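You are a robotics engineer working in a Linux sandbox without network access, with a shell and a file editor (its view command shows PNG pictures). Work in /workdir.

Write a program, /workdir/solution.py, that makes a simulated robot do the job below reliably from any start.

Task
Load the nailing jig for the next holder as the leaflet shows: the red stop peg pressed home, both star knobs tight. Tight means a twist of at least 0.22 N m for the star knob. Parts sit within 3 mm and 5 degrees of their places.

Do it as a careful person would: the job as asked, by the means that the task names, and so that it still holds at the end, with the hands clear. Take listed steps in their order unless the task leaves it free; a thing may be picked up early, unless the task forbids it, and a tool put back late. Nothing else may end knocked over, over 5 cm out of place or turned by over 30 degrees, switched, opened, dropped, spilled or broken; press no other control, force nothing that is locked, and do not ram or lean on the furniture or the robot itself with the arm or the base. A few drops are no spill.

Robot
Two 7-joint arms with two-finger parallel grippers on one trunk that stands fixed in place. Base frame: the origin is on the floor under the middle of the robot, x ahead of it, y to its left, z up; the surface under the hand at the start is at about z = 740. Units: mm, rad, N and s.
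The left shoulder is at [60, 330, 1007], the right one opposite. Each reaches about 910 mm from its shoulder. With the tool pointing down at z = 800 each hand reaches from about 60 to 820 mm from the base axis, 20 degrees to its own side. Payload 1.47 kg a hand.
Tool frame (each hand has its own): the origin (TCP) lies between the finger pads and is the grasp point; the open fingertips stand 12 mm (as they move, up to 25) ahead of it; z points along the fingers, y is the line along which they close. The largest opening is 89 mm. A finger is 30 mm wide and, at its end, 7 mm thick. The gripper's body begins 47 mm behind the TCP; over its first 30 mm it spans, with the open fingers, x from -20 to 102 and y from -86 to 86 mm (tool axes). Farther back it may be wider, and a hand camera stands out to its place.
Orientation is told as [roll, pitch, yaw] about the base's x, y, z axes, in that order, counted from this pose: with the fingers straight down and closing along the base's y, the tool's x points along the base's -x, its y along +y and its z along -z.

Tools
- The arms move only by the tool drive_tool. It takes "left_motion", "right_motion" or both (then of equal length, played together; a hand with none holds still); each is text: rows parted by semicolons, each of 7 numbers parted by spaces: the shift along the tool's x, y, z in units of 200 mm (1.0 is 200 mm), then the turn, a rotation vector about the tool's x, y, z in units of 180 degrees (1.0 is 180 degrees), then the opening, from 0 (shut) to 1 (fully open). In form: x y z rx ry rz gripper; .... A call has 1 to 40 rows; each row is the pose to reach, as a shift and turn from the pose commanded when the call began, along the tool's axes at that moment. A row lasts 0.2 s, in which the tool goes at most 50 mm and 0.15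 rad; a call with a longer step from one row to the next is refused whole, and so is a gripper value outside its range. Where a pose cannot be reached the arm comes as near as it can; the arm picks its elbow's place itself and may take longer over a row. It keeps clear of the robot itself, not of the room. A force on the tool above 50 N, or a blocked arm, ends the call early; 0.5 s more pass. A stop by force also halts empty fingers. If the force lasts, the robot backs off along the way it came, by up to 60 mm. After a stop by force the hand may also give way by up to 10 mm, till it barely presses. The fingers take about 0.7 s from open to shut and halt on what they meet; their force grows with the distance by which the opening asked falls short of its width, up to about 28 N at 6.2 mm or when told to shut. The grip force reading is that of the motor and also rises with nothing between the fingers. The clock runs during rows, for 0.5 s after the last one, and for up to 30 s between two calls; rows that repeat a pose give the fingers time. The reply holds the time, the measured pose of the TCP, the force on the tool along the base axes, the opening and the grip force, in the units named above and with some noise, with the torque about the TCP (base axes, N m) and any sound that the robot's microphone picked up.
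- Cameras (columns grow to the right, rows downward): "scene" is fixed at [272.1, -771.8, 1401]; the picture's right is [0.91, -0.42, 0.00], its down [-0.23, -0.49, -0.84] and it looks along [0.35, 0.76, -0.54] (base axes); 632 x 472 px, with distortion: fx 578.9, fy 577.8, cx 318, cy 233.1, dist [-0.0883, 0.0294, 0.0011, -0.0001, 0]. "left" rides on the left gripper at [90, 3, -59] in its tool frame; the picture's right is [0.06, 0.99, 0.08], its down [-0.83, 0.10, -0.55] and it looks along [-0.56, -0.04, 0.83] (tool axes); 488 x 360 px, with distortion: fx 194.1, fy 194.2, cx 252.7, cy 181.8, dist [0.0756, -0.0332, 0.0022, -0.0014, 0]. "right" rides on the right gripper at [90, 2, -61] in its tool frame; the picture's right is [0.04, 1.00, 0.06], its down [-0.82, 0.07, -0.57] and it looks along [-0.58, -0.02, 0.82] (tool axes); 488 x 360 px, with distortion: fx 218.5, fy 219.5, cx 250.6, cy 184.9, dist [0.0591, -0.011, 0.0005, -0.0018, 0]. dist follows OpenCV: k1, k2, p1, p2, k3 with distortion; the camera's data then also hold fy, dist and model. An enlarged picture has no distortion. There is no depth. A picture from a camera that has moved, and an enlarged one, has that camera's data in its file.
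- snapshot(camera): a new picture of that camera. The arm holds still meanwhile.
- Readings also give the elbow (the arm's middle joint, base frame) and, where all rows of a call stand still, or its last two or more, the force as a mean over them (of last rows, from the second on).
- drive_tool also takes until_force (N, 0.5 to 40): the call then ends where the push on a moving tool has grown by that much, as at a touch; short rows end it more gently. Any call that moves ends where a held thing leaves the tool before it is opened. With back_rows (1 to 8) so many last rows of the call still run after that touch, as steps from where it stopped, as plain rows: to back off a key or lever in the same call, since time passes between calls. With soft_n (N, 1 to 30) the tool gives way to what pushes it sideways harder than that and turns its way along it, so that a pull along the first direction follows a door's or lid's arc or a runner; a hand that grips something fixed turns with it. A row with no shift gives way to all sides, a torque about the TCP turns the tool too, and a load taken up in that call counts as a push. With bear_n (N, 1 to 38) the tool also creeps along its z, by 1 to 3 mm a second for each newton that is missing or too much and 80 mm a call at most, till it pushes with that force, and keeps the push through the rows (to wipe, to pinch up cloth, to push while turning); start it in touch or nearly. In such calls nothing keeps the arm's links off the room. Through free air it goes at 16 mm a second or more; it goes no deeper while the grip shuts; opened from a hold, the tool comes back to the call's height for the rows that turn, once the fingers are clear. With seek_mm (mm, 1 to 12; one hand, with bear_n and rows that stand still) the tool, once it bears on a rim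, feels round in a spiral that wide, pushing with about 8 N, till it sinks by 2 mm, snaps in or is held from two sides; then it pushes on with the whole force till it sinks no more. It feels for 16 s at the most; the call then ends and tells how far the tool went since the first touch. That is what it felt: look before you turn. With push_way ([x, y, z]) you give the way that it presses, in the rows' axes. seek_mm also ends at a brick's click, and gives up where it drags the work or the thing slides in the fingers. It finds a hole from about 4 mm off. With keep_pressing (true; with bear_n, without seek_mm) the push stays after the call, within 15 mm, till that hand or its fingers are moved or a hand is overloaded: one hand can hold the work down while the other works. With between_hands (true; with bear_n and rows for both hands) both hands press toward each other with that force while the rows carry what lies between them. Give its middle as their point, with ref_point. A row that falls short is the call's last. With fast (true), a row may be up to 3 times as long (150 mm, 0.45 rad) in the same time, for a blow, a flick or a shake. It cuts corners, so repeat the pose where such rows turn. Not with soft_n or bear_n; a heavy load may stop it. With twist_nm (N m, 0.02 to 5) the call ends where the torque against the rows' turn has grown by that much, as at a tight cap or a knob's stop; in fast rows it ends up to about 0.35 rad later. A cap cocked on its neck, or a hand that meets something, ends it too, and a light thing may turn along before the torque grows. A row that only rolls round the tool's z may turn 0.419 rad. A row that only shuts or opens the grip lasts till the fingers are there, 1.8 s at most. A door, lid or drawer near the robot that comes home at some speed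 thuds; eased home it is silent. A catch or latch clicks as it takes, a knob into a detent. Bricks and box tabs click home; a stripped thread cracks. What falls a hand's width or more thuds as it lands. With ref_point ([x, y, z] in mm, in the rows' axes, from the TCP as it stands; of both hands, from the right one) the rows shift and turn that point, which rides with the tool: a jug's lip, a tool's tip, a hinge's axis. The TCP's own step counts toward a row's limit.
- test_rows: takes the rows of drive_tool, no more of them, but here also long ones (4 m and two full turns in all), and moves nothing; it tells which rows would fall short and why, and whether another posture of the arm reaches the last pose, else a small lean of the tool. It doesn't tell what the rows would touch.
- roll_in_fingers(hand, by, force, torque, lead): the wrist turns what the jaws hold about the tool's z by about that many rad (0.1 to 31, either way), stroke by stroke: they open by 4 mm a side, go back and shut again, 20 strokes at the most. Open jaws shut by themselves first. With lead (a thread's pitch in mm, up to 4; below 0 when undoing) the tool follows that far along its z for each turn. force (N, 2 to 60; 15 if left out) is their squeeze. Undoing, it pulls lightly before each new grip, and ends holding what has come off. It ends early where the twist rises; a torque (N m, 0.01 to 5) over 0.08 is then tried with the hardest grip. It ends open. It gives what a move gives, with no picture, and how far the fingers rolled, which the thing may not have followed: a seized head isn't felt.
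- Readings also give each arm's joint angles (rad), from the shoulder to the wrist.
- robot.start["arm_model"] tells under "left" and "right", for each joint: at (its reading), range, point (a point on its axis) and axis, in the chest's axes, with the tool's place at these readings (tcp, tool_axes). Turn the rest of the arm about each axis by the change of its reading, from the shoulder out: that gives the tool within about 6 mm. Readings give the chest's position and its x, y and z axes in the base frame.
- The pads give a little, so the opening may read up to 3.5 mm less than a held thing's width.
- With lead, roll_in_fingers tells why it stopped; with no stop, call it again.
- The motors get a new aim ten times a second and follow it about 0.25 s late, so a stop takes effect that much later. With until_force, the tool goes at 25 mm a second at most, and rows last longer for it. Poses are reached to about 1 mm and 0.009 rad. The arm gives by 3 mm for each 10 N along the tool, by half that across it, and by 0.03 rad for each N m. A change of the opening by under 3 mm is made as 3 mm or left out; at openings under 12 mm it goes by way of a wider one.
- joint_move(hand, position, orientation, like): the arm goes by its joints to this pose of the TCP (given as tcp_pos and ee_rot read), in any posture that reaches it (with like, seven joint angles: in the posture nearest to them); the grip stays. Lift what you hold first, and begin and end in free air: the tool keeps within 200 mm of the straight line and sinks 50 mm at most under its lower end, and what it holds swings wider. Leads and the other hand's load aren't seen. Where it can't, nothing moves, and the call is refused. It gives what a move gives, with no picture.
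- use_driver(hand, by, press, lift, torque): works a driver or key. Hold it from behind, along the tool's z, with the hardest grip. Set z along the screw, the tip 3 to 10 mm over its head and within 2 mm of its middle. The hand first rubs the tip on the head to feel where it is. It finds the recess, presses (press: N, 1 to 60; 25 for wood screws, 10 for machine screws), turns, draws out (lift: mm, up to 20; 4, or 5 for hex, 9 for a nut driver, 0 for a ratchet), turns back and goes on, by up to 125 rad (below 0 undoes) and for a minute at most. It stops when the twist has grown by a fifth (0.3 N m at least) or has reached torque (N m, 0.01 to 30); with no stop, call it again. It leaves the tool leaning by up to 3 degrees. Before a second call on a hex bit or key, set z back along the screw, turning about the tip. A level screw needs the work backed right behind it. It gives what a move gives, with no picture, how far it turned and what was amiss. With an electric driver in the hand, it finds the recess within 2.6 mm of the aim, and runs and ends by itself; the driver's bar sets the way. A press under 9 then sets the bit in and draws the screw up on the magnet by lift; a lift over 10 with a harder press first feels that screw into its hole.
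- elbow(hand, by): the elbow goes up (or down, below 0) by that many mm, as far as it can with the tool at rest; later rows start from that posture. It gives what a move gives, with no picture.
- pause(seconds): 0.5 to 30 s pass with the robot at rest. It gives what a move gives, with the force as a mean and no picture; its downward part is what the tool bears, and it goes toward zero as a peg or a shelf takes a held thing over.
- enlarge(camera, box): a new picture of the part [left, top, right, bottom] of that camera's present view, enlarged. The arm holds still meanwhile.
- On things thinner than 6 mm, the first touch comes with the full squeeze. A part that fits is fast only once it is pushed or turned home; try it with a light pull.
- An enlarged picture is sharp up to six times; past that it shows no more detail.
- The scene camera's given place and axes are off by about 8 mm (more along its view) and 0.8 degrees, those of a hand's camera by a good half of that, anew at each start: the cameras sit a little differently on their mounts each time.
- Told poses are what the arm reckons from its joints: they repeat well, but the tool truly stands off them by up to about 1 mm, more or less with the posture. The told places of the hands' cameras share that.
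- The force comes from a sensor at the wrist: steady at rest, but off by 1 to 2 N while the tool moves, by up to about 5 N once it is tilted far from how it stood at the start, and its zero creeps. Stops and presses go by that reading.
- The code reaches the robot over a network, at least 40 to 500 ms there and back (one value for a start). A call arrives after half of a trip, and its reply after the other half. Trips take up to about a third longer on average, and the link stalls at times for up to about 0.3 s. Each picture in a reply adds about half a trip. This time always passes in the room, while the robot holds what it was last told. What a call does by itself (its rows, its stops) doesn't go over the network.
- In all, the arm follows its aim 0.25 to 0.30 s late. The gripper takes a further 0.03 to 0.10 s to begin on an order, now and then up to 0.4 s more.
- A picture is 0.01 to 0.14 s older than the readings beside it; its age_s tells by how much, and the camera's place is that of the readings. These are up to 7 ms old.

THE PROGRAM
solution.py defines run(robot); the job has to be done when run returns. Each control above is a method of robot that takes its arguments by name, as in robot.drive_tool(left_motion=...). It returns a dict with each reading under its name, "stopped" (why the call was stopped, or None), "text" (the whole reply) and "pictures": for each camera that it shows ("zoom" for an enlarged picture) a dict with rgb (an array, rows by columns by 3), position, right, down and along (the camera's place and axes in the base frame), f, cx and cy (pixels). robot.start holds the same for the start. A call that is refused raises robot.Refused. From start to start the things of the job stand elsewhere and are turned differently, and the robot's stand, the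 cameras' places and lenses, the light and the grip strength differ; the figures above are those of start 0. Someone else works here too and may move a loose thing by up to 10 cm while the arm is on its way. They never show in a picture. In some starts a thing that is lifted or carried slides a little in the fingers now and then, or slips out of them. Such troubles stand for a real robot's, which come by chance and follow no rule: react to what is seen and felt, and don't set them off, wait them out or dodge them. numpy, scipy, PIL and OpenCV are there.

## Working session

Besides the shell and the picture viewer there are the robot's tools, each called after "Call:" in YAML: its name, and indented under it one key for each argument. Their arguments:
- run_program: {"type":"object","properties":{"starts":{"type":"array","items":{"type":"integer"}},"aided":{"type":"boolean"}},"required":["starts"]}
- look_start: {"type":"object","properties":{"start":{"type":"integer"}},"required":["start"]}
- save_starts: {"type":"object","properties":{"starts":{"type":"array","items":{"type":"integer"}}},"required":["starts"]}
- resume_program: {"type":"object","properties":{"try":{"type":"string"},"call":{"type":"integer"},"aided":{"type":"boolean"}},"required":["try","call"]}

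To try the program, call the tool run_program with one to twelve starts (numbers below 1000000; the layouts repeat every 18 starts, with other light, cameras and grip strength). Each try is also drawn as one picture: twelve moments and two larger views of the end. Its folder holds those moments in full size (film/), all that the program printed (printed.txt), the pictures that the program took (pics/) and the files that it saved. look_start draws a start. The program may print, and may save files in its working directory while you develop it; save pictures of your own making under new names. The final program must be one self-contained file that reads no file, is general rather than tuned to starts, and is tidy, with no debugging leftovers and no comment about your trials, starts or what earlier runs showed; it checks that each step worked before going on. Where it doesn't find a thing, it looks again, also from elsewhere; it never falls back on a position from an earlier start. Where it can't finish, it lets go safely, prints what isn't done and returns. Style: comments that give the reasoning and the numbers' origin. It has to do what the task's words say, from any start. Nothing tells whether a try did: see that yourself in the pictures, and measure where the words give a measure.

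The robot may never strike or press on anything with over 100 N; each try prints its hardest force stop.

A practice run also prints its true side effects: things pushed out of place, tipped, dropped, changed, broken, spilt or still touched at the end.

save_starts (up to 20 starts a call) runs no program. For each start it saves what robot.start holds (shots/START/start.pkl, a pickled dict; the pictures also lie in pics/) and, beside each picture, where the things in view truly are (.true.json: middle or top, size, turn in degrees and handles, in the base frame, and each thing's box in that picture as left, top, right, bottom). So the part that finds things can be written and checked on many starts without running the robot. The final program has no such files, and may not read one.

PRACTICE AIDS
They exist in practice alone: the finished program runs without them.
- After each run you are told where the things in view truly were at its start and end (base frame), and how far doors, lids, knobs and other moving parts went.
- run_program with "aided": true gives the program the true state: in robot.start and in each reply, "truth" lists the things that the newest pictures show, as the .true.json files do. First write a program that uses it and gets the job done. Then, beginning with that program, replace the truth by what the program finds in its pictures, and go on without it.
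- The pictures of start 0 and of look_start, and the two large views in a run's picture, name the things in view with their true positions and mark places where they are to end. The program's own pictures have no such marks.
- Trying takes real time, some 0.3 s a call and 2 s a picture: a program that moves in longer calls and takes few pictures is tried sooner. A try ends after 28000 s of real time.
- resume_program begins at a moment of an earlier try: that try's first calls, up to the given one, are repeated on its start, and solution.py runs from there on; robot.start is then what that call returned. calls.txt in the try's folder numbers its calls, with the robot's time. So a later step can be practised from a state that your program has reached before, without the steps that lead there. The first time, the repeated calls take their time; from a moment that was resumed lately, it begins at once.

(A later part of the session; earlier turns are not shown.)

```bash
cd /workdir/dev; cat src/p3_vision.py
```

```text
# --------------------------------------------------------------------------
# Seeing. Colours change from start to start, so things are known by their edges alone.
# --------------------------------------------------------------------------
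class Body:
    """A shape at a pose: in the base frame, or in the tool frame of the arm that carries it."""

    def __init__(self, shape, pose, scale=1.0, arm=None):
        self.shape, self.pose, self.scale, self.arm = shape, pose, scale, arm
        self.play = spread(2.5, 2)         # how far off the pose may be when it is next looked at
        self.kind = KINDS.get(shape)
        self.racked = False
        self.stray = False                 # it has fallen or was left lying askew

    def surface(self, spacing):
        return apply(self.pose, self.shape.surface(spacing) * self.scale)

    def matrix(self, view):
        """From the shape's own coordinates to those of the view's camera."""
        if self.arm is view.arm:
            T = inv(view.arm.mount @ view.arm.fix) @ self.pose
        else:
            T = inv(view.camera) @ (view.tools[self.arm] @ self.pose if self.arm else self.pose)
        return T @ np.diag([self.scale] * 3 + [1.0])


class Outlook:
    """What a hand's camera has before it, with the hands as they stand now."""

    def __init__(self, arm, arms):
        self.arm, self.told = arm, arm.tool @ arm.mount
        self.tools = {other: other.tool for other in arms}
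        self.slack = np.eye(4)             # how far the arm truly stood off its told pose
        self.f, self.centre = arm.lens["f"], np.array([arm.lens["cx"], arm.lens["cy"]])
        self.size = np.array(arm.lens["rgb"].shape[1::-1])
        self.fingers = Body(finger_shape(arm.opening), np.eye(4), arm=arm)
        self.screens = [Body(hand_shape(other.opening), np.eye(4), arm=other) for other in arms]
        self.screens += [Body(shape, np.eye(4), arm=other) for other in arms if other is not arm
                         for shape in (finger_shape(other.opening), other.camera)]

    @property
    def camera(self):
        return self.told @ self.slack @ self.arm.fix

    def project(self, q):
        return self.centre + self.f * q[..., :2] / np.maximum(q[..., 2:], 1.0)

    def visible(self, body, others, spacing):
        """The body's edge points that show: in its own frame, the camera's, and the picture's."""
        samples, T = body.shape.samples(spacing), body.matrix(self)
        q = apply(T, samples["point"])
        at = self.project(q)
        along = samples["along"] @ T[:3, :3].T
        along = along[:, :2] - q[:, :2] / np.maximum(q[:, 2:], 1.0) * along[:, 2:]
        shown = np.flatnonzero(
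            faces_us(samples, q @ T[:3, :3]) & (q[:, 2] > 20) & (np.linalg.norm(along, axis=1) > 0.25)
            & np.all((at > 4) & (at < self.size - 5), axis=1))
        cover = dict.fromkeys([body, self.fingers, *others, *self.screens])
        faces = np.concatenate([apply(b.matrix(self), b.shape.triangles()) for b in cover])
        shown = shown[~hidden(q[shown], faces)]
        return samples["point"][shown], q[shown], at[shown], unit(along[shown])


class View(Outlook):
    """An enlarged picture; those have no distortion."""

    def __init__(self, arm, arms, picture):
        super().__init__(arm, arms)
        self.told = camera_pose(picture)
        self.f, self.centre = picture["f"], np.array([picture["cx"], picture["cy"]])
        self.lens = np.array([[self.f, 0, self.centre[0]], [0, self.f, self.centre[1]], [0, 0, 1]])
        self.stand = (arm, *np.round(arm.aim[:3, 3]))    # views from one stand share its slack
        self.rgb = np.asarray(picture["rgb"])
        self.size = np.array(self.rgb.shape[1::-1])
        # The square root evens out contrast and grain between bright and dark parts.
        self.image = cv2.GaussianBlur(np.sqrt(255.0 * (self.rgb.astype(np.float32) + 4)), (0, 0), 0.8)
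        self.grain = float(np.median(np.linalg.norm(self.image[2:] - self.image[:-2], axis=2))) / 2

    def without(self, bodies):
        """The image with these bodies and the hands blanked out."""
        mask = np.zeros(self.image.shape[:2], np.uint8)
        for body in (*bodies, self.fingers, *self.screens):
            faces = apply(body.matrix(self), body.shape.triangles())
            for face in self.project(faces[faces[..., 2].min(1) > 10]):
                cv2.fillConvexPoly(mask, np.round(face).astype(np.int32), 1)
        return np.where(mask[..., None], np.float32(np.nan), self.image)

    def edges_near(self, at, along, reach):
        """Colour steps across each edge point, within reach px: their offsets and strengths 0..1."""
        normal = np.c_[-along[:, 1], along[:, 0]]
        offsets = np.arange(-reach - 2.0, reach + 2.5)
        profile = 0.0
        for aside in (-2, 0, 2):
            grid = ((at + aside * along)[:, None] + offsets[:, None] * normal[:, None]).astype(np.float32)
            profile += cv2.remap(self.image, grid, None, cv2.INTER_CUBIC, borderMode=cv2.BORDER_REPLICATE)
        slope = np.linalg.norm(profile[:, 2:] - profile[:, :-2], axis=2) / 6
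        before, peak, after = slope[:, :-2], slope[:, 1:-1], slope[:, 2:]
        strength = np.clip((peak - 1.2 * self.grain) / (4 * self.grain + 4), 0, 1)
        strength *= (peak > before) & (peak >= after)
        place = offsets[2:-2] + 0.5 * (before - after) / np.minimum(before - 2 * peak + after, -1e-6)
        return normal, place, strength


def faces_us(samples, rays):
    """An edge shows if one of its faces does; on a rounded surface, if just one does."""
    front = np.einsum("nkj,nj->nk", samples["normals"], rays) < 0
    return np.where(samples["smooth"], front[:, 0] != front[:, 1], front.any(1))


def hidden(points, faces):
    """Which points (camera frame) lie more than 0.8 mm behind one of the triangles."""
    normal = np.cross(faces[:, 1] - faces[:, 0], faces[:, 2] - faces[:, 0])
    faces = faces[(normal * faces[:, 0]).sum(1) < -1e-3]
    if not len(faces) or not len(points):
        return np.zeros(len(points), bool)
    solve = np.linalg.inv(faces.transpose(0, 2, 1)).astype(np.float32)
    a, b, c = (points.astype(np.float32) @ solve[:, i].T for i in range(3))
    behind = a + b + c > 1 + 0.8 / np.linalg.norm(points, axis=1, keepdims=True)
    return ((a >= 0) & (b >= 0) & (c >= 0) & behind).any(1)


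def gliding(body, normal, mm, degrees):
    """The spread of a body that may slide on a plane and turn on it: on the table, between pads."""
    across = np.abs(normal @ body.pose[:3, :3]) > 0.7
    return spread(np.where(across, 0.7, mm), np.where(across, degrees, 0.6))


def fit(views, free, others=(), reaches=(3, 2, 1.2, 0.8), calibrate=False, spacing=1.5):
    """Move the free bodies {body: spread} until their edges lie on those of the pictures.

    Others only hide them. Reaches tell, round by round, how many mm away an edge is looked for.
    The first view's told pose counts as true. With calibrate, the first body's scale and the
    cameras' places on the hands are fitted too, helped by the fingers, whose place is known.
    """
    bodies, arms = list(free), list(dict.fromkeys(view.arm for view in views))
    stands = {}
    for view in views:
        stands.setdefault(view.stand, []).append(view)
    stands = list(stands.values())
    # Told poses are good to about 0.5 mm; the camera's mount to 5 mm (more along its view)
    # and 0.5 degrees.
    prior = np.concatenate([free[body] for body in bodies]
                           + [spread(0.5, 0.08) if k else spread(1e-4, 1e-5) for k in range(len(stands))]
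                           + [part * (1.0 if calibrate else 1e-5)
                              for part in [spread([5, 5, 10], 0.5)] * len(arms) + [np.array([0.05])]])
    mounts = 6 * (len(bodies) + len(stands))
    total = np.zeros(len(prior))
    for reach in reaches:
        rows, places, strengths = [], [], []
        for k, stand in enumerate(stands):
            for view in stand:
                for i, body in enumerate(bodies + [view.fingers] * calibrate):
                    own, q, at, along = view.visible(body, [*bodies, *others], spacing)
                    if len(q) < 4:
                        continue
                    mm = np.median(q[:, 2]) / view.f
                    normal, place, strength = view.edges_near(at, along, int(max(3, reach / mm + 1)))
                    # How far an edge moves across itself, in mm, when its point moves.
                    pull = np.c_[normal, -(normal * q[:, :2]).sum(1) / q[:, 2]] * view.f * mm / q[:, 2:]
                    by_camera = -np.c_[pull, np.cross(q, pull)]
                    J = np.zeros((len(q), len(prior)))
                    J[:, mounts + 6 * arms.index(view.arm):][:, :6] = by_camera
                    if body.arm is not view.arm:
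                        J[:, 6 * (len(bodies) + k):][:, :6] = by_camera
                    if i < len(bodies):
                        pull = pull @ body.matrix(view)[:3, :3]
                        J[:, 6 * i:][:, :6] = np.c_[pull / body.scale, np.cross(own, pull)]
                        J[:, -1] = (pull * own).sum(1) * (i == 0)
                    best = np.argsort(-strength * np.exp(-0.5 * (place * mm / reach) ** 2), axis=1)[:, :3]
                    rows.append(J)
                    places.append(np.take_along_axis(place, best, 1) * mm)
                    strengths.append(np.take_along_axis(strength, best, 1))
        if not rows:
            return
        J, places, strengths = (np.concatenate(v) for v in (rows, places, strengths))
        step, every = np.zeros(len(prior)), np.arange(len(J))
        for width in np.geomspace(reach / 2, reach / 5, 6):
            # Each point takes its likeliest edge; far ones count less as the width shrinks.
            misses = places - (J @ step)[:, None]
            weights = strengths / (1 + (misses / width) ** 2) ** 2
            pick = weights.argmax(1)
            weight = weights[every, pick] * spacing / (15 * width ** 2)   # 15 mm of edge err alike
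            step += np.linalg.solve((J.T * weight) @ J + np.diag(prior ** -2.0),
                                    J.T @ (weight * misses[every, pick]) - (total + step) / prior ** 2)
        total += step
        for i, body in enumerate(bodies):
            body.pose = body.pose @ step_of(step[6 * i:])
        for k, stand in enumerate(stands):
            for view in stand:
                view.slack = view.slack @ step_of(step[6 * (len(bodies) + k):])
        if calibrate:
            bodies[0].scale *= 1 + step[-1]
            for k, arm in enumerate(arms):
                arm.fix = arm.fix @ step_of(step[mounts + 6 * k:])


def support(views, body, others=(), spacing=1.5):
    """How well the pictures bear a body out, 0..1: the edge strength found on its edges, less
    what is found beside them, as on any grained surface."""
    found, count = 0.0, 0
    for view in views:
        _, q, at, along = view.visible(body, others, spacing)
        if len(q):
            near = np.maximum(0.35 * view.f / q[:, 2:], 0.8)
            _, place, strength = view.edges_near(at, along, int(4 * near.max() + 1))
            on = (strength * (np.abs(place) < near)).max(1)
            beside = (strength * (np.abs(np.abs(place) - 3.5 * near) < near / 2)).max(1)
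            found, count = found + np.sum(on - 0.5 * beside), count + len(q)
    return found / (count + 20.0 / spacing)      # a mere 20 mm of edge prove little


def edge_field(image):
    """Per pixel a complex number: twice the direction of the colour step, its strength 0..1."""
    gx, gy = (np.nan_to_num(cv2.Sobel(image, -1, *d) / 8) for d in ((1, 0), (0, 1)))
    double = ((gx * gx - gy * gy).sum(2) + 2j * (gx * gy).sum(2)).astype(np.complex64)
    size = np.sqrt(np.abs(double))
    return double / (size * (size + 3.0) + 1e-6)


def agreement(field, heading):
    """Strength times cos^8 of the angle to an edge of this heading (rad), less its mean."""
    size = np.abs(field) + 1e-6
    cosine = (field * np.exp(-2j * np.asarray(heading)).astype(np.complex64)).real / size
    return size * ((0.5 - 0.5 * cosine) ** 4 - 0.27)


def grid(ranges, cell):
    """All shifts along x, y, z within +- ranges, about cell mm apart."""
    axes = [np.linspace(-r, r, 2 * int(round(r / c)) + 1) for r, c in zip(ranges, np.ones(3) * cell)]
    poses = np.tile(np.eye(4), (np.prod([len(a) for a in axes]), 1, 1))
    poses[:, :3, 3] = np.stack(np.meshgrid(*axes), -1).reshape(-1, 3)
    return poses


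def scan(views, body, moves, others=(), cell=1.5, count=3):
    """The best few of many poses body.pose @ move, by the edges that they meet."""
    scores = np.zeros(len(moves))
    for view in views:
        own, q, _, along = view.visible(body, others, 2.0)
        if len(q) < 4:
            continue
        thin = slice(None, None, len(q) // 150 + 1)
        shrink = min(1.0, np.median(q[:, 2]) / view.f / (0.7 * cell))
        field = edge_field(cv2.resize(view.image, None, fx=shrink, fy=shrink, interpolation=cv2.INTER_AREA))
        T = body.matrix(view) @ np.diag([1 / body.scale] * 3 + [1.0]) @ moves
        q = (own[thin] * body.scale) @ T[:, :3, :3].transpose(0, 2, 1) + T[:, None, :3, 3]
        at = np.floor((view.project(q) + 0.5) * shrink).astype(int)
        inside = np.all((at >= 0) & (at < field.shape[::-1]), axis=2)
        met = field[at[..., 1] * inside, at[..., 0] * inside] * inside
        scores += agreement(met, np.arctan2(along[thin, 1], along[thin, 0])).sum(1) * thin.step
    corners = body.shape.corners() @ moves[:, :3, :3].transpose(0, 2, 1) + moves[:, None, :3, 3]
    found = []
    for _ in range(count):
        best = scores.argmax()
        found.append(body.pose @ moves[best])
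        scores[np.abs(corners - corners[best]).max((1, 2)) < 1.7 * cell] = -np.inf
    return found


def choose(views, body, poses, uncertain, others=(), reaches=(3, 2, 1.2, 0.8)):
    """Fit the body from each of these poses and keep the one borne out best; gives its support.
    The first is the likeliest: another has to be clearly better."""
    results = []
    for pose, move in product(poses, [np.eye(4)] + body.shape.rivals):
        body.pose = pose @ scaled(move, body.scale)
        for view in views:
            view.slack = np.eye(4)
        fit(views, {body: uncertain}, others, reaches)
        results.append((support(views, body, others), body.pose, [view.slack for view in views]))
    best, body.pose, slacks = max(results, key=lambda result: result[0] + 0.03 * (result is results[0]))
    for view, slack in zip(views, slacks):
        view.slack = slack
    return best


def search(view, body, yaws, low, high, count, known=()):
    """The best count places for a body that lies as it does, anywhere between two corners (x, y).

    The edges that it shows from above are slid over top views of the picture, one top view for
    each height, and score where they meet edges of the same direction.
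    """
    cell, bins = 2.0, 12
    rest = body.pose @ np.diag([body.scale] * 3 + [1.0])
    rest[:2, 3] = 0.0
    samples = body.shape.samples(2.0)
    points, along = apply(rest, samples["point"]), unit(samples["along"] @ rest[:3, :3].T)
    eye = np.array([0.0, 0.0, rest[2, 3] + 400.0])
    shown = np.flatnonzero(faces_us(samples, (points - eye) @ rest[:3, :3]) & (np.abs(along[:, 2]) < 0.3))
    shown = shown[~hidden(points[shown] - eye, apply(rest, body.shape.triangles()) - eye)]
    shown = shown[::len(shown) // 200 + 1]
    points, along = points[shown], along[shown]
    rim = int(np.linalg.norm(points[:, :2], axis=1).max() / cell) + 2
    nx, ny = ((np.asarray(high) - low) / cell).astype(int) + 1
    spots = np.array([points[:, :2] @ turn(EZ, yaw)[:2, :2].T for yaw in yaws]) / cell
    spots = np.round(spots).astype(int) + rim
    headings = np.degrees(np.arctan2(along[:, 1], along[:, 0])) + np.asarray(yaws)[:, None]
    headings = np.round(headings * bins / 180).astype(int) % bins
    heights = np.round(points[:, 2] / 3)
    image = view.without(known)
    # Short edges count as much as long ones, or any long straight line would score well.
    lengthwise = np.abs(along[:, 0]) > np.abs(along[:, 1])
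    weights = np.where(lengthwise, 0.5 / max(lengthwise.sum(), 1), 0.5 / max((~lengthwise).sum(), 1))
    scores = np.zeros((len(yaws), ny, nx), np.float32)
    for height in np.unique(heights):
        layer = np.flatnonzero(heights == height)
        corner = np.r_[np.asarray(low) - rim * cell, points[layer, 2].mean(), 1.0]
        warp = view.lens @ (inv(view.camera) @ np.c_[[cell, 0, 0, 0], [0, cell, 0, 0], corner])[:3]
        top = cv2.warpPerspective(image, warp, (nx + 2 * rim, ny + 2 * rim), borderValue=[np.nan] * 3,
                                  flags=cv2.INTER_LINEAR | cv2.WARP_INVERSE_MAP)
        field = edge_field(top)
        answers = [agreement(field, np.pi * k / bins) for k in range(bins)]
        for score, spot, heading in zip(scores, spots[:, layer], headings[:, layer]):
            for (x, y), k, weight in zip(spot, heading, weights[layer]):
                cv2.scaleAdd(answers[k][y:y + ny, x:x + nx], weight, score, score)
    found = []
    for _ in range(count):
        k, y, x = np.unravel_index(scores.argmax(), scores.shape)
        pose = turn(EZ, yaws[k]) @ body.pose
        pose[:2, 3] = np.asarray(low) + cell * np.array([x, y])
        found.append((scores[k, y, x], pose))
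        alike = np.abs(wrap(np.asarray(yaws) - yaws[k])) < 40
        scores[alike, max(y - 5, 0):y + 6, max(x - 5, 0):x + 6] = -np.inf
    return found


def relief(views, heights):
    """Points in space on the first view's edges. The other views, taken from beside it, are laid
    over it by way of one level plane after another: at a point's own height they all agree."""
    def window(image):
        return cv2.GaussianBlur(cv2.transform(image * image, np.ones((1, 3))), (9, 9), 1.8)[rows, columns]
    first, eye = views[0], views[0].camera[:3, 3]
    rays = first.camera[:3, :3] @ np.linalg.inv(first.lens)
    rows, columns = np.nonzero(cv2.Canny(cv2.convertScaleAbs(first.image), 8 * first.grain + 4,
                                         12 * first.grain + 10, L2gradient=True))
    own, *details = [view.without([]) - cv2.GaussianBlur(view.image, (0, 0), 3) for view in views]
    misfit = np.zeros((len(heights), len(rows)))
    for (layer, height), (view, detail) in product(zip(misfit, heights), zip(views[1:], details)):
        plane = np.outer(eye - view.camera[:3, 3], EZ) + (height - eye[2]) * np.eye(3)
        laid = cv2.warpPerspective(detail, view.lens @ view.camera[:3, :3].T @ plane @ rays, own.shape[1::-1],
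                                   flags=cv2.INTER_LINEAR | cv2.WARP_INVERSE_MAP, borderValue=[np.nan] * 3)
        # 0 for equal patches, 1 for unrelated ones; capped, as one view may have the point hidden.
        layer += np.fmin(window(own - laid) / (window(own) + window(laid)), 0.5) / len(details)
    least, height = misfit.min(0), heights[misfit.argmin(0)]
    rival = np.where(np.abs(heights[:, None] - height) > 8, misfit, 1.0).min(0)
    rays = np.c_[columns, rows, np.ones(len(rows))] @ rays.T
    points = eye + rays * ((height - eye[2]) / rays[:, 2])[:, None]
    return points[(least < 0.2) & (rival > least + 0.08)]


def clumps(points, radius, count):
    """The fullest few balls of this radius; points with hardly a neighbour are noise."""
    def crowd(radius):
        return cKDTree(points).query_ball_point(points, radius, return_length=True)
    points = points[crowd(5) > 5]
    for _ in range(count):
        if len(points) < 25:
            return
        inside = np.linalg.norm(points - points[crowd(0.7 * radius).argmax()], axis=1) < 1.6 * radius
        if inside.sum() >= 25:
            yield points[inside]
        points = points[~inside]


def matches(points, body, floor, count):
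    """The best few poses above the floor that lay the body's surface through these points: from
    many turns of it, each point is drawn again and again to the nearest spot of the surface."""
    surface = body.shape.surface(1.5) * body.scale
    tree, points = cKDTree(surface), points[::len(points) // 120 + 1]
    turns = Rotation.random(200, 0).as_matrix()
    origins = points.mean(0) - turns @ surface.mean(0)
    # The points were seen from above: they tell where its top is, not its middle.
    origins[:, 2] = np.percentile(points[:, 2], 97) - (turns[:, 2] @ surface[::11].T).max(1)
    for width in np.geomspace(15, 1.5, 50):
        distances, nearest = tree.query((points - origins[:, None]) @ turns, eps=0.2)
        weights = 1 / (1 + (distances / width) ** 2) ** 2
        shares = (weights / weights.sum(1, keepdims=True))[..., None]
        seen, own = (shares * points).sum(1), (shares * surface[nearest]).sum(1)
        U, _, V = np.linalg.svd((shares * (points - seen[:, None])).transpose(0, 2, 1) @ surface[nearest])
        U[..., 2] *= np.linalg.det(U @ V)[:, None]
        turns = U @ V
        origins = seen - np.einsum("nij,nj->ni", turns, own)
    found = []
    for k in np.argsort(-weights.sum(1)):
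        pose = frame(*turns[k].T, origins[k])
        spots = apply(pose, surface[::23])
        if (len(found) < count and spots[:, 2].min() > floor - 5
                and all(tree.query(apply(inv(other), spots))[0].max() > 4 for other in found)):
            found.append(pose)
    return found
```

```bash
cd /workdir/dev; cat src/p5_plan.py; cat dbg.py
```

```text
# --------------------------------------------------------------------------
# The leaflet, and ways to bring a part to its seat
# --------------------------------------------------------------------------
def side_seat(side):
    return side_frame(side) @ shift(-0.4, side * 4.2, 45.42) @ turn(EY, -SIDE_TAPER) @ UPRIGHT


# Seats are in the jig's frame. From hover mm above its seat, clear of what guides it, a part goes
# down by touch, until the force; it is in if it stops at most short mm above the seat.
Part = namedtuple("Part", "name kind seat hover force short")
GUIDE_LEVEL = SIDE_TOP + SLAT_THICK + 1.2  # the slats' edges are not quite level
PARTS = [
    Part("core", "core", np.eye(4), 42, 10, 2.5),
    Part("far side slat", "side", side_seat(1), 38, 5, 2.5),
    Part("near side slat", "side", side_seat(-1), 38, 5, 2.5),
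    Part("face slat", "face", shift(0, 0, SIDE_TOP + SLAT_THICK / 2 + 0.4), 20, 5, 2.5),
    Part("stop peg", "peg", shift(*PEG_HOLE, 0), 17, 8, 9.0),
    Part("nail guide", "guide", shift(0, 0, GUIDE_LEVEL), 18, 6, 2.5),
    Part("left knob", "knob", shift(-STUD_X, 0, GUIDE_LEVEL + GUIDE_THICK), 13, 4, 9.5),
    Part("right knob", "knob", shift(STUD_X, 0, GUIDE_LEVEL + GUIDE_THICK), 13, 4, 9.5),
]

# The turns that leave a part looking the same.
TURNS = {
    "core": [np.eye(4)], "guide": [np.eye(4)],
    "side": [np.eye(4), turn(EX, 180)], "face": [np.eye(4), turn(EX, 180)],
    "knob": [turn(EZ, yaw) for yaw in range(0, 360, 60)],
    "peg": [turn(EZ, yaw) for yaw in range(0, 360, 30)],
}

STEEPEST = 62.0                            # a hand tilted further would lie on the table
Grip = namedtuple("Grip", "cost tool width")       # the tool's pose in the part's frame
Way = namedtuple("Way", "arm grip pose opening")   # the part's pose, and the opening to come and go


def back(tool, distance):
    return tool @ shift(0, 0, -distance)


def pinches(kind, s):
    """Where the fingertips may stand on a part of scale s: (cost, place, width).

    The place's z points to the hand, and the fingers close along its y. Deep pinches near the
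    middle cost least; the dear ones serve a part that has fallen over.
    """
    below, flank = turn(EX, 180), turn(EX, -90)

    def across(half, taper, x):
        """A tapered part meets the pads at their edge, 14.6 mm from their middle."""
        return 2 * (half * s - np.tan(np.radians(taper)) * (x - 14.6))

    if kind in ("core", "guide"):
        base, length, width = (CORE_BODY, 80.8, CORE_HANDLE) if kind == "core" else (GUIDE_THICK, 48, GUIDE_HANDLE)
        for up in (3.5, 6, 8.5, 11):
            yield 3 + up / 5, shift(0, 0, base * s + up) @ turn(EZ, 90), length * s
            for x in (0, -18, 18) if kind == "core" else (0,):
                yield up / 5 + abs(x) / 12, shift(x, 0, base * s + up), width * s
    if kind == "core":
        for x in (-42, 0, 42):
            yield 4, below @ shift(x, 0, -20), across(33.43, TAPER, x)
            for side in (-1, 1):
                ledge = shift(x, side * (33.43 * s - 13), CORE_BODY * s / 2) @ turn(EX, -side * 90)
                yield 4, turn(EZ, -side * TAPER) @ ledge, CORE_BODY * s
    if kind == "guide":
        for x in (25, 45):
            yield 4 + x / 25, below @ shift(x, 0, -9), across(41.5, TAPER, x)
    if kind in ("side", "face"):
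        half, taper = (SIDE_HALF, SIDE_TAPER) if kind == "side" else (FACE_HALF, TAPER)
        for x in (0, -22, 22, -48, 48):
            for depth in (22, 17, 12):
                place = turn(EZ, -taper) @ shift(x, half * s - depth, 0) @ flank
                yield abs(x) / 25 + (22 - depth) / 8, place, SLAT_THICK * s
        for x in (0, 10, 14, 18, 22, -45, 45, 64):
            width = across(half, taper, x)
            for cost, beyond in ((0, 2), (1, -1.5), (3, -3)):
                place = shift(x, 0, -SLAT_THICK * s / 2 - beyond)
                yield cost + (x / 28) ** 2 + max(0, width - 81) / 1.5, place, width
    if kind == "peg":
        yield 0, shift(0, 0, (PEG_TOP - 24) * s), PEG_HEAD * s
        yield 4, shift(0, 0, 22 * s) @ turn(EY, 90) @ shift(0, 0, -8), 18.1 * s
    if kind == "knob":
        for yaw, width in ((0, 35.5), (-10, 37), (10, 37), (-20, 37.8), (20, 37.8), (30, 38)):
            for x, up in ((0, 4), (-5, 4), (5, 4), (0, 9.5)):
                yield abs(yaw) / 6 + abs(x) / 4 + (up - 4) / 2, turn(EZ, yaw) @ shift(x, 0, up), width * s
        yield 4, below @ shift(0, 0, -3.6), 18 * s


@lru_cache(maxsize=None)
def grips_on(kind, scale):
    """Each pinch with the camera to either side and the wrist leaning in the pads' plane: that
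    gains reach, and lets two hands hold one part. A knob is to be turned, so it is held straight."""
    leans = (0,) if kind == "knob" else (0, -10, 10, -20, 20, -30, 30, 45, 60)
    return [Grip(cost, back(alike @ place @ turn(EZ, side) @ DOWN @ turn(EY, lean), tip_ahead(width)), width)
            for cost, place, width in pinches(kind, scale) if width < WIDEST - 4
            for alike in TURNS[kind] for side in (0, 180) for lean in leans]


def tilt_of(tool):
    return angle(tool[:3, 2], -EZ)


def strain(arm, tool):
    """What speaks against a pose: a tilted tool, a stretched arm, and a wrist far from the roll
    that has the camera on the robot's side and most of a turn to the right left."""
    x, y, _ = back(tool, 250)[:3, 3] - arm.shoulder
    roll = wrap(yaw_of(tool @ DOWN) - np.degrees(np.arctan2(y, x)) + 45)
    tilt = tilt_of(tool) / 22
    return tilt + tilt ** 2 + max(0.0, np.hypot(x, y) - 600) / 70 + abs(roll) / 180


class Obstacles:
    """Points, and planes as poses whose z points into the free side."""

    def __init__(self, points, planes=()):
        self.tree, self.planes = cKDTree(points, balanced_tree=False), planes

    def miss(self, points, gap):
        if any(((points - plane[:3, 3]) @ plane[:3, 2]).min() < gap - 0.5 for plane in self.planes):
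            return False
        near = points[np.all((points > self.tree.mins - gap) & (points < self.tree.maxes + gap), axis=1)]
        return not len(near) or self.tree.query(near, distance_upper_bound=gap)[0].min() >= gap

    def let_by(self, arm, tool, opening, gaps=(1.5, 5.0)):
        """The fingers' shape is known well, that of the rest of the hand only roughly."""
        return all(self.miss(apply(tool, points), gap) for points, gap in zip(arm.outline(opening), gaps))


class Ways:
    """How the hands can take a part and bring it to its seat, among the things that stand about."""

    def __init__(self, arms, part, jig, room, table, whim):
        self.arms, self.room, self.table = arms, room, table
        self.own = Obstacles(SHAPES[part.kind].surface(1.0) * jig.scale)
        turns = TURNS[part.kind][:1 if part.kind == "side" else None]       # those keep their top edge up
        self.seats = [jig.pose @ scaled(part.seat, jig.scale) @ alike for alike in turns]
        lowest = apply(part.seat, SHAPES[part.kind].corners())[:, 2].min()
        self.rise = max(part.hover, (STUD_TOP - lowest) * jig.scale + 6)     # clear of the studs
        # Whim shuffles grips of about equal cost, so that a new try may go another way.
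        self.grips = [grip._replace(cost=grip.cost + whim()) for grip in grips_on(part.kind, jig.scale)]
        self.best_grips = {}

    def access(self, arm, grip, pose):
        """The way to hold the part at this pose, if the open hand can get there along its fingers
        and the shut one can go straight up."""
        tool = pose @ grip.tool
        if (tilt_of(tool) > STEEPEST
                or not all(self.room.let_by(arm, raised(tool, h), grip.width) for h in (0, 15, 30, 50, 80))
                or arm.posture(raised(tool, 42)) is None):
            return None
        opening = self.opening(arm, grip, lambda tool, opening: self.room.let_by(arm, pose @ tool, opening))
        if opening and all(arm.posture(p) is not None for p in (back(tool, 40), tool)):
            return Way(arm, grip, pose, opening)
        return None

    def opening(self, arm, grip, lets_by):
        """The widest opening that passes. Shutting fingers also move ahead, into the part."""
        def passes(tool, opening):
            return lets_by(tool, opening) and (holds_it or self.own.let_by(arm, tool, opening))
        holds_it = arm.load and grip is arm.grip
        if passes(grip.tool, min(grip.width + 6, WIDEST)):
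            for opening in np.minimum(grip.width + np.array([24, 16, 10]), WIDEST):
                if all(passes(back(grip.tool, distance), opening) for distance in (0, 12, 25, 45)):
                    return opening
        return None

    def seat_cost(self, arm, grip):
        return min((strain(arm, seat @ grip.tool) for seat in self.seats
                    if tilt_of(seat @ grip.tool) < STEEPEST), default=np.inf)

    def placing(self, arm, grip):
        seats = sorted(self.seats, key=lambda seat: strain(arm, seat @ grip.tool))
        for way in filter(None, (self.access(arm, grip, seat) for seat in seats)):
            if arm.drawn_in(raised(way.pose @ grip.tool, self.rise), 12) is not None:
                return way
        return None

    def last_grips(self, arm):
        """The best few grips with which this arm can seat the part, and what they cost."""
        if arm not in self.best_grips:
            costs = [(grip.cost + self.seat_cost(arm, grip), grip) for grip in self.grips]
            costs = sorted((option for option in costs if option[0] < np.inf), key=FIRST)
            self.best_grips[arm] = list(islice((option for option in costs if self.placing(arm, option[1])), 60))
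        return self.best_grips[arm]

    def passing(self, giver, held, limit=np.inf):
        """The cheapest way, below the limit, in which the other hand can take the part over in
        the air and then seat it: (cost, way)."""
        taker = self.arms[giver is self.arms[0]]
        hand = Obstacles(apply(held.tool, np.concatenate(giver.outline(held.width))))
        # Two arms disagree by up to 3 mm, and the part may slide: a narrow gap costs extra.
        options = [(cost + extra + (angle(held.tool[:3, 2], grip.tool[:3, 2]) / 70) ** 2, gap, grip)
                   for cost, grip in self.last_grips(taker) for extra, gap in ((0, 16.0), (5, 4.0))]
        for cost, gap, grip in sorted(options, key=FIRST):
            opening = cost < limit and self.opening(
                taker, grip, lambda tool, opening: hand.let_by(taker, tool, opening, (gap, gap + 6)))
            pose = self.meeting(giver, held, taker, grip) if opening else None
            if pose is not None:
                return cost, Way(taker, grip, pose, opening)
        return np.inf, None

    def meeting(self, giver, held, taker, grip):
        """A pose of the part between the arms at which each hand comes from its own side."""
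        options = []
        for tilt, bearing, roll in product(range(0, 90, 11), (0, -30, 30), range(0, 360, 15)):
            giving = turn(EZ, bearing) @ turn(EX, -giver.sign * tilt) @ pointing_down(0, 0, 0, roll)
            taking = giving @ inv(held.tool) @ grip.tool
            if taking[2, 2] < 0.05 and taking[1, 2] * taker.sign < 0.05:
                cost = tilt ** 2 + tilt_of(taking) ** 2 + (40 * taking[0, 2]) ** 2 + bearing ** 2
                options.append((cost, giving @ inv(held.tool)))
        points = np.r_[self.own.tree.data, apply(held.tool, np.concatenate(giver.outline(held.width))),
                       apply(grip.tool, np.concatenate(taker.outline(WIDEST)))]
        for _, pose in sorted(options, key=FIRST)[:25]:
            pose[:3, 3] = 540.0, 0.0, 0.0
            pose = raised(pose, self.table + OVER_ALL - apply(pose, points)[:, 2].min())
            if all(arm.posture(back(pose @ tool, d)) is not None
                   for arm, tool in ((giver, held.tool), (taker, grip.tool)) for d in (0, 110)):
                return pose
        return None

    def first_grips(self, pose):
        return sorted(((grip.cost + strain(arm, pose @ grip.tool), arm, grip) for arm in self.arms
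                       for grip in self.grips if tilt_of(pose @ grip.tool) < STEEPEST), key=FIRST)

    def straight(self, pose):
        """The cheapest way to take the part with a grip that can also seat it: (cost, way)."""
        options = [(cost + self.seat_cost(arm, grip), arm, grip) for cost, arm, grip in self.first_grips(pose)]
        for cost, arm, grip in sorted(options, key=FIRST):
            way = cost < np.inf and self.access(arm, grip, pose)
            if way and self.placing(arm, grip):
                return cost, way
        return np.inf, None

    def roundabout(self, pose):
        """The same by way of the other hand. Failing that, any way to take the part, so that it
        can be put down where it is easier to get at."""
        least, best = np.inf, None
        ways = ((cost, self.access(arm, grip, pose)) for cost, arm, grip in self.first_grips(pose))
        for cost, way in islice((option for option in ways if option[1]), 60):
            total = cost + self.passing(way.arm, way.grip, least - cost)[0]
            if best is None or total < least:
                least, best = total, way
        return least, best

    def freed(self, body, move):
        """Whether a hand could take the part after this move: as it leans now, or sunk flat on
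        what is then under its middle."""
        points, things, pose = body.surface(3.0) + move, self.room.tree.data, shift(*move) @ body.pose
        if not all(self.room.miss(points - move * share + 3 * EZ, 0.7) for share in (0, 0.25, 0.5, 0.75)):
            return False
        up = max(np.r_[pose[:3, :3].T, -pose[:3, :3].T], key=itemgetter(2))
        flat = pose @ turn(unit(np.cross(up, EZ)) @ pose[:3, :3], angle(up, EZ))
        points = apply(flat @ inv(pose), points)
        under = things[np.linalg.norm((things - points.mean(0) - 8 * unit(move))[:, :2], axis=1) < 2, 2]
        sink = points[:, 2].min() - under.max(initial=self.table)
        poses = [pose, raised(flat, -sink)][:1 + self.room.miss(points + (3 - sink) * EZ, 2)]
        return any(self.access(arm, grip, pose) for pose in poses for _, arm, grip in self.first_grips(pose)[:80])

    def behind(self, body, ahead, move):
        """An arm and the poses between which its shut fingertips, behind the part, make this move."""
        points = body.surface(1.5)
        lane = points[np.abs(np.cross(points - points.mean(0), ahead)[:, 2]) < 3]
        rear = lane[lane @ ahead < (lane @ ahead).min() + 7]
        hands = [(arm, back(pointing_down(*rear.mean(0)[:2], rear[:, 2].max() - depth, yaw), tip_ahead(0)))
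                 for arm in self.arms for depth in (5.5, 3) for yaw in yaw_of(body.pose) + np.arange(0, 360, 30)]
        for arm, tool in sorted(hands, key=lambda hand: strain(*hand) + hand[1][2, 3]):
            starts = (shift(*-ahead * distance) @ tool for distance in range(12, 40, 2))
            start = next((pose for pose in starts if self.own.let_by(arm, inv(body.pose) @ pose, 0, (2.5, 5))), None)
            if start is not None:
                path = [shift(*(move + 4 * ahead) * share + height * EZ) @ start
                        for height in (60, 30, 0) for share in (0, 0.5, 1)]
                if all(self.room.let_by(arm, pose, 0) and arm.posture(pose) is not None for pose in path):
                    return arm, start, path[-1]
        return None

    def shoving(self, body):
        """The shortest push that frees a hemmed-in part, with 8 mm to spare: (arm, start, end)."""
        # In the notch at a slat's end the fingers can also push at a slant.
        for distance, (bearing, slant) in product((15, 30, 45, 62), [(90, 0), (270, 0), *product((0, 180), (0, -35, 35))]):
            ahead, way = (turn(EZ, yaw_of(body.pose) + bearing + more)[:3, 0] for more in (0, slant))
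            on_table = body.pose[0, 3] + distance * way[0] > min(440, body.pose[0, 3] - 10)
            push = on_table and self.freed(body, distance * way) and self.behind(body, ahead, (distance + 8) * way)
            if push:
                return push
        return None


# ================= development only =================
import pickle, time, os, sys, traceback, json
from PIL import Image
np.set_printoptions(precision=2, suppress=True, linewidth=200)
DBG = dict(n=0, k=0, rgbs=[], truth=None, last=None, ev=[])
_print = print
_LOG = open('log.txt', 'w')
def print(*a, **k):
    k['file'] = _LOG; _print(*a, **k); _LOG.flush()
    who = sys._getframe(1).f_code.co_name
    if who in ('attempt', 'run', 'give_up') and not str(a[0]).startswith('=='): DBG['ev'].append('#%d %s' % (DBG['n'], ' '.join(map(str, a))[:110]))
_call = Arm.call
def _dcall(self, name, **kw):
    DBG['n'] += 1
    try: r = _call(self, name, **kw)
    except Exception as e:
        if isinstance(e, Trouble): DBG['ev'].append('#%d SLIP at %s' % (DBG['n'], self.tool[:3, 3].round()))
        print('   #%d RAISED' % DBG['n'], name, kw.get('position'), self.tool[:3, 3], e); raise
    if r.get('truth'): DBG['truth'] = r['truth']
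    if name not in ('enlarge', 'snapshot'):
        ex = [l for l in r['text'].split('\n') if not l.startswith(('left_', 'right_', 'chest', 'time', 'left joints', 'right joints', 'truth'))]
        f = sys._getframe(1); who = []
        while f and len(who) < 4:
            who.append(f.f_code.co_name); f = f.f_back
        T = self.tool
        if 'left the tool' in r['text']: DBG['ev'].append('#%d SLIP at %s' % (DBG['n'], T[:3, 3].round()))
        print('   #%d t%.0f %s %s' % (DBG['n'], r['time'], self.side[0], '<'.join(who)), T[:3, 3].round(1), 'yaw %.1f tilt %.1f' % (yaw_of(T @ DOWN), tilt_of(T)), 'F', self.read('ft_force'), 'M', self.read('moment'), 'op', self.opening, 'gf', float(self.read('gripper_force')),
              {k: v for k, v in kw.items() if not k.endswith('motion') and k not in ('hand', 'position', 'orientation', 'like')} or '', ' | '.join(ex).replace('the force on the tool changed by as much as was asked; the commanded pose now lies on the row\'s line, as far along as the tool got', 'TOUCH'))
    return r
Arm.call = _dcall
def _kind(b):
    return next((k for k, s in SHAPES.items() if s is b.shape), 'fingers')
def _draw(views, bodies, others, tag):
    ims = []
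    for v in views[:4]:
        im = np.ascontiguousarray((255 * (v.rgb / 255) ** .8).astype(np.uint8))
        for b in bodies:
            for p in v.visible(b, [*bodies, *others], 2.5)[2]:
                cv2.circle(im, (int(p[0] * 16), int(p[1] * 16)), 7, (0, 255, 255), -1, cv2.LINE_AA, 4)
        ims.append(im[::-1, ::-1])
    DBG['k'] += 1
    os.makedirs('ov', exist_ok=True)
    name = 'ov/%03d_%s.jpg' % (DBG['n'], tag)
    Image.fromarray(np.concatenate(ims, 1)).save(name, quality=88)
    return name
def _world(b):
    return (b.arm.tool @ b.pose) if b.arm else b.pose
_choose = choose
def choose(views, body, poses, uncertain, others=(), *a, **k):
    p0 = body.pose
    who = sys._getframe(1).f_code.co_name
    if who == 'gauge': who = sys._getframe(2).f_code.co_name
    if who not in ('find_resting', 'find_racked', 'calibrate', 'scour') and CFG.get('dump', 1):
        os.makedirs('dump', exist_ok=True); DBG['rgbs'] = [id(v.rgb) for v in views]
        _P(open('dump/%03d_%s_%s.pkl' % (DBG['n'], who, _kind(body)), 'wb')).dump(dict(views=views, body=body, poses=poses, uncertain=uncertain, others=list(others), a=a, k=k))
    s = _choose(views, body, poses, uncertain, others, *a, **k)
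    if who not in ('find_resting', '<listcomp>') and not (who in ('find_racked', 'scour') and s < .3):
        d = six_of(inv(p0) @ body.pose); W = _world(body)
        print('  see #%d %s %s %.2f' % (DBG['n'], who, _kind(body), s), 'at', W[:3, 3].round(1), 'yaw %.1f' % yaw_of(W), 'moved', d[:3], np.degrees(d[3:]), _draw(views, [body], others, '%s_%s_%d' % (who, _kind(body), DBG['k'])))
        DBG.setdefault('log', []).append((DBG['n'], who, _kind(body), s))
    return s
_fit = fit
def fit(views, free, others=(), *a, **k):
    p0 = {b: b.pose for b in free}
    r = _fit(views, free, others, *a, **k)
    who = sys._getframe(1).f_code.co_name
    if who != 'choose':
        for b in free:
            d = six_of(inv(p0[b]) @ b.pose); W = _world(b)
            print('  fit #%d %s %s %.2f' % (DBG['n'], who, _kind(b), support(views[:3], b, [*free, *others])), 'at', W[:3, 3].round(1), 'yaw %.2f s %.4f' % (yaw_of(W), b.scale), 'moved', d[:3], np.degrees(d[3:]))
        if who != 'gauge': _draw(views, list(free), others, '%s_fit' % who)
    return r

class _P(pickle.Pickler):
    def persistent_id(self, o):
        if isinstance(o, Shape):
            for k, s in SHAPES.items():
                if s is o: return 'S:' + k
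        if o is DBG['robot']: return 'robot'
        if isinstance(o, type) and o.__name__ in ('Job', 'Arm', 'Body', 'Shape', 'Part', 'View', 'Bench', 'Grip', 'Way'): return 'C:' + o.__name__
        if isinstance(o, np.ndarray) and o.ndim == 3 and o.shape[0] >= 360 and o.shape[2] == 3:
            if o.dtype != np.uint8: return 'none'
            return ('png', cv2.imencode('.jpg', o, [cv2.IMWRITE_JPEG_QUALITY, 99, cv2.IMWRITE_JPEG_SAMPLING_FACTOR, cv2.IMWRITE_JPEG_SAMPLING_FACTOR_444])[1].tobytes()) if id(o) in DBG['rgbs'] else ('zeros', o.shape)
class _U(pickle.Unpickler):
    def persistent_load(self, p):
        if p == 'none': return None
        if isinstance(p, tuple): return np.zeros(p[1], np.uint8) if p[0] == 'zeros' else cv2.imdecode(np.frombuffer(p[1], np.uint8), 1)
        return DBG['robot'] if p == 'robot' else SHAPES[p[2:]] if p[0] == 'S' else globals()[p[2:]]
_attempt = Job.attempt
class _Stop(Exception): pass
_NAMES = ['find the jig', 'seat the core', 'seat the far side slat', 'seat the near side slat', 'seat the face slat', 'seat the stop peg', 'press the stop peg home', 'seat the nail guide', 'seat the left knob', 'tighten the left knob', 'seat the right knob', 'tighten the right knob', 'try the left knob again', 'try the right knob again']
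def _dattempt(self, name, step):
    if name in _NAMES:
        k = _NAMES.index(name)
        print('== step', k, name, 'call #%d' % DBG['n'], 'cpu %.0f' % time.process_time())
        DBG['rgbs'] = []
        try: _P(open('ck%d_%d.pkl' % (k, DBG['n']), 'wb')).dump((k, DBG['n'], self))
        except Exception as e: print('no checkpoint', e)
        if k >= CFG.get('until', 99): raise _Stop
        DBG['step'] = k
    return _attempt(self, name, step)
Job.attempt = _dattempt
_examine = Job.examine
def _dexamine(self, arm, part):
    r = _examine(self, arm, part)
    print('  EXAMINE #%d' % DBG['n'], part.name, r and (r[0], '%.1f' % r[1]))
    DBG.setdefault('ex', []).append('%s %.2f/' % (part.name[:6], DBG['log'][-1][3]) + ('%.1f/%.1f' % (np.linalg.norm(r[0]), r[1]) if r else 'NONE'))
    return r
Job.examine = _dexamine
def _logway(name):
    f = getattr(Ways, name)
    def g(self, *a):
        t = time.process_time(); r = f(self, *a); w = r if name == 'placing' else r[1]
        if sys._getframe(1).f_code.co_name in ('fetch', 'load', 'clear_jig') or name in ('straight', 'roundabout'):
            print('  WAY', name, w and (w.arm.side, 'cost %.1f' % w.grip.cost, 'w %.1f op %.1f' % (w.grip.width, w.opening), 'tips', apply(w.grip.tool, [0, 0, tip_ahead(w.grip.width)]).round(1), 'tilt %.0f yaw %.0f' % (tilt_of(w.pose @ w.grip.tool), yaw_of(w.pose @ w.grip.tool @ DOWN))), 'cpu %.1f' % (time.process_time() - t))
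        return r
    setattr(Ways, name, g)
for _n in ('straight', 'roundabout', 'placing', 'passing'): _logway(_n)
_relief = relief
def relief(views, heights):
    os.makedirs('dump', exist_ok=True); DBG['rgbs'] = [id(v.rgb) for v in views]
    L = sys._getframe(1).f_locals
    _P(open('dump/%03d_relief_%s.pkl' % (DBG['n'], L['kind']), 'wb')).dump(dict(views=views, heights=heights, job=L['self'], kind=L['kind']))
    return _relief(views, heights)
exec(CFG.get('extra', ''))
def run(robot):
    DBG['robot'] = robot
    if CFG.get('resume'):
        first, DBG['n'], job = _U(open(CFG['resume'], 'rb')).load()
        job.left.readings.update(robot.start)
    else:
        job = Job(robot)
    DBG['job'] = job
    try: (globals().get('_instead') or Job.run)(job)
    except _Stop: pass
    except Exception:
        DBG['ev'].append('CRASH ' + traceback.format_exc()[-200:]); print('==', traceback.format_exc())
    try: _P(open('ckE_%d.pkl' % DBG['n'], 'wb')).dump((99, DBG['n'], job))
    except Exception as e: print('no checkpoint', e)
    _print('steps', 14 - len(list(job.steps())), 'calls', DBG['n'], 'cpu %.0f' % time.process_time(), '|', ' | '.join(DBG['ev']))
    print('== SUMMARY steps', 14 - len(list(job.steps())), ' | '.join(DBG['ev']), '||', '; '.join(DBG.get('ex', [])))
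```

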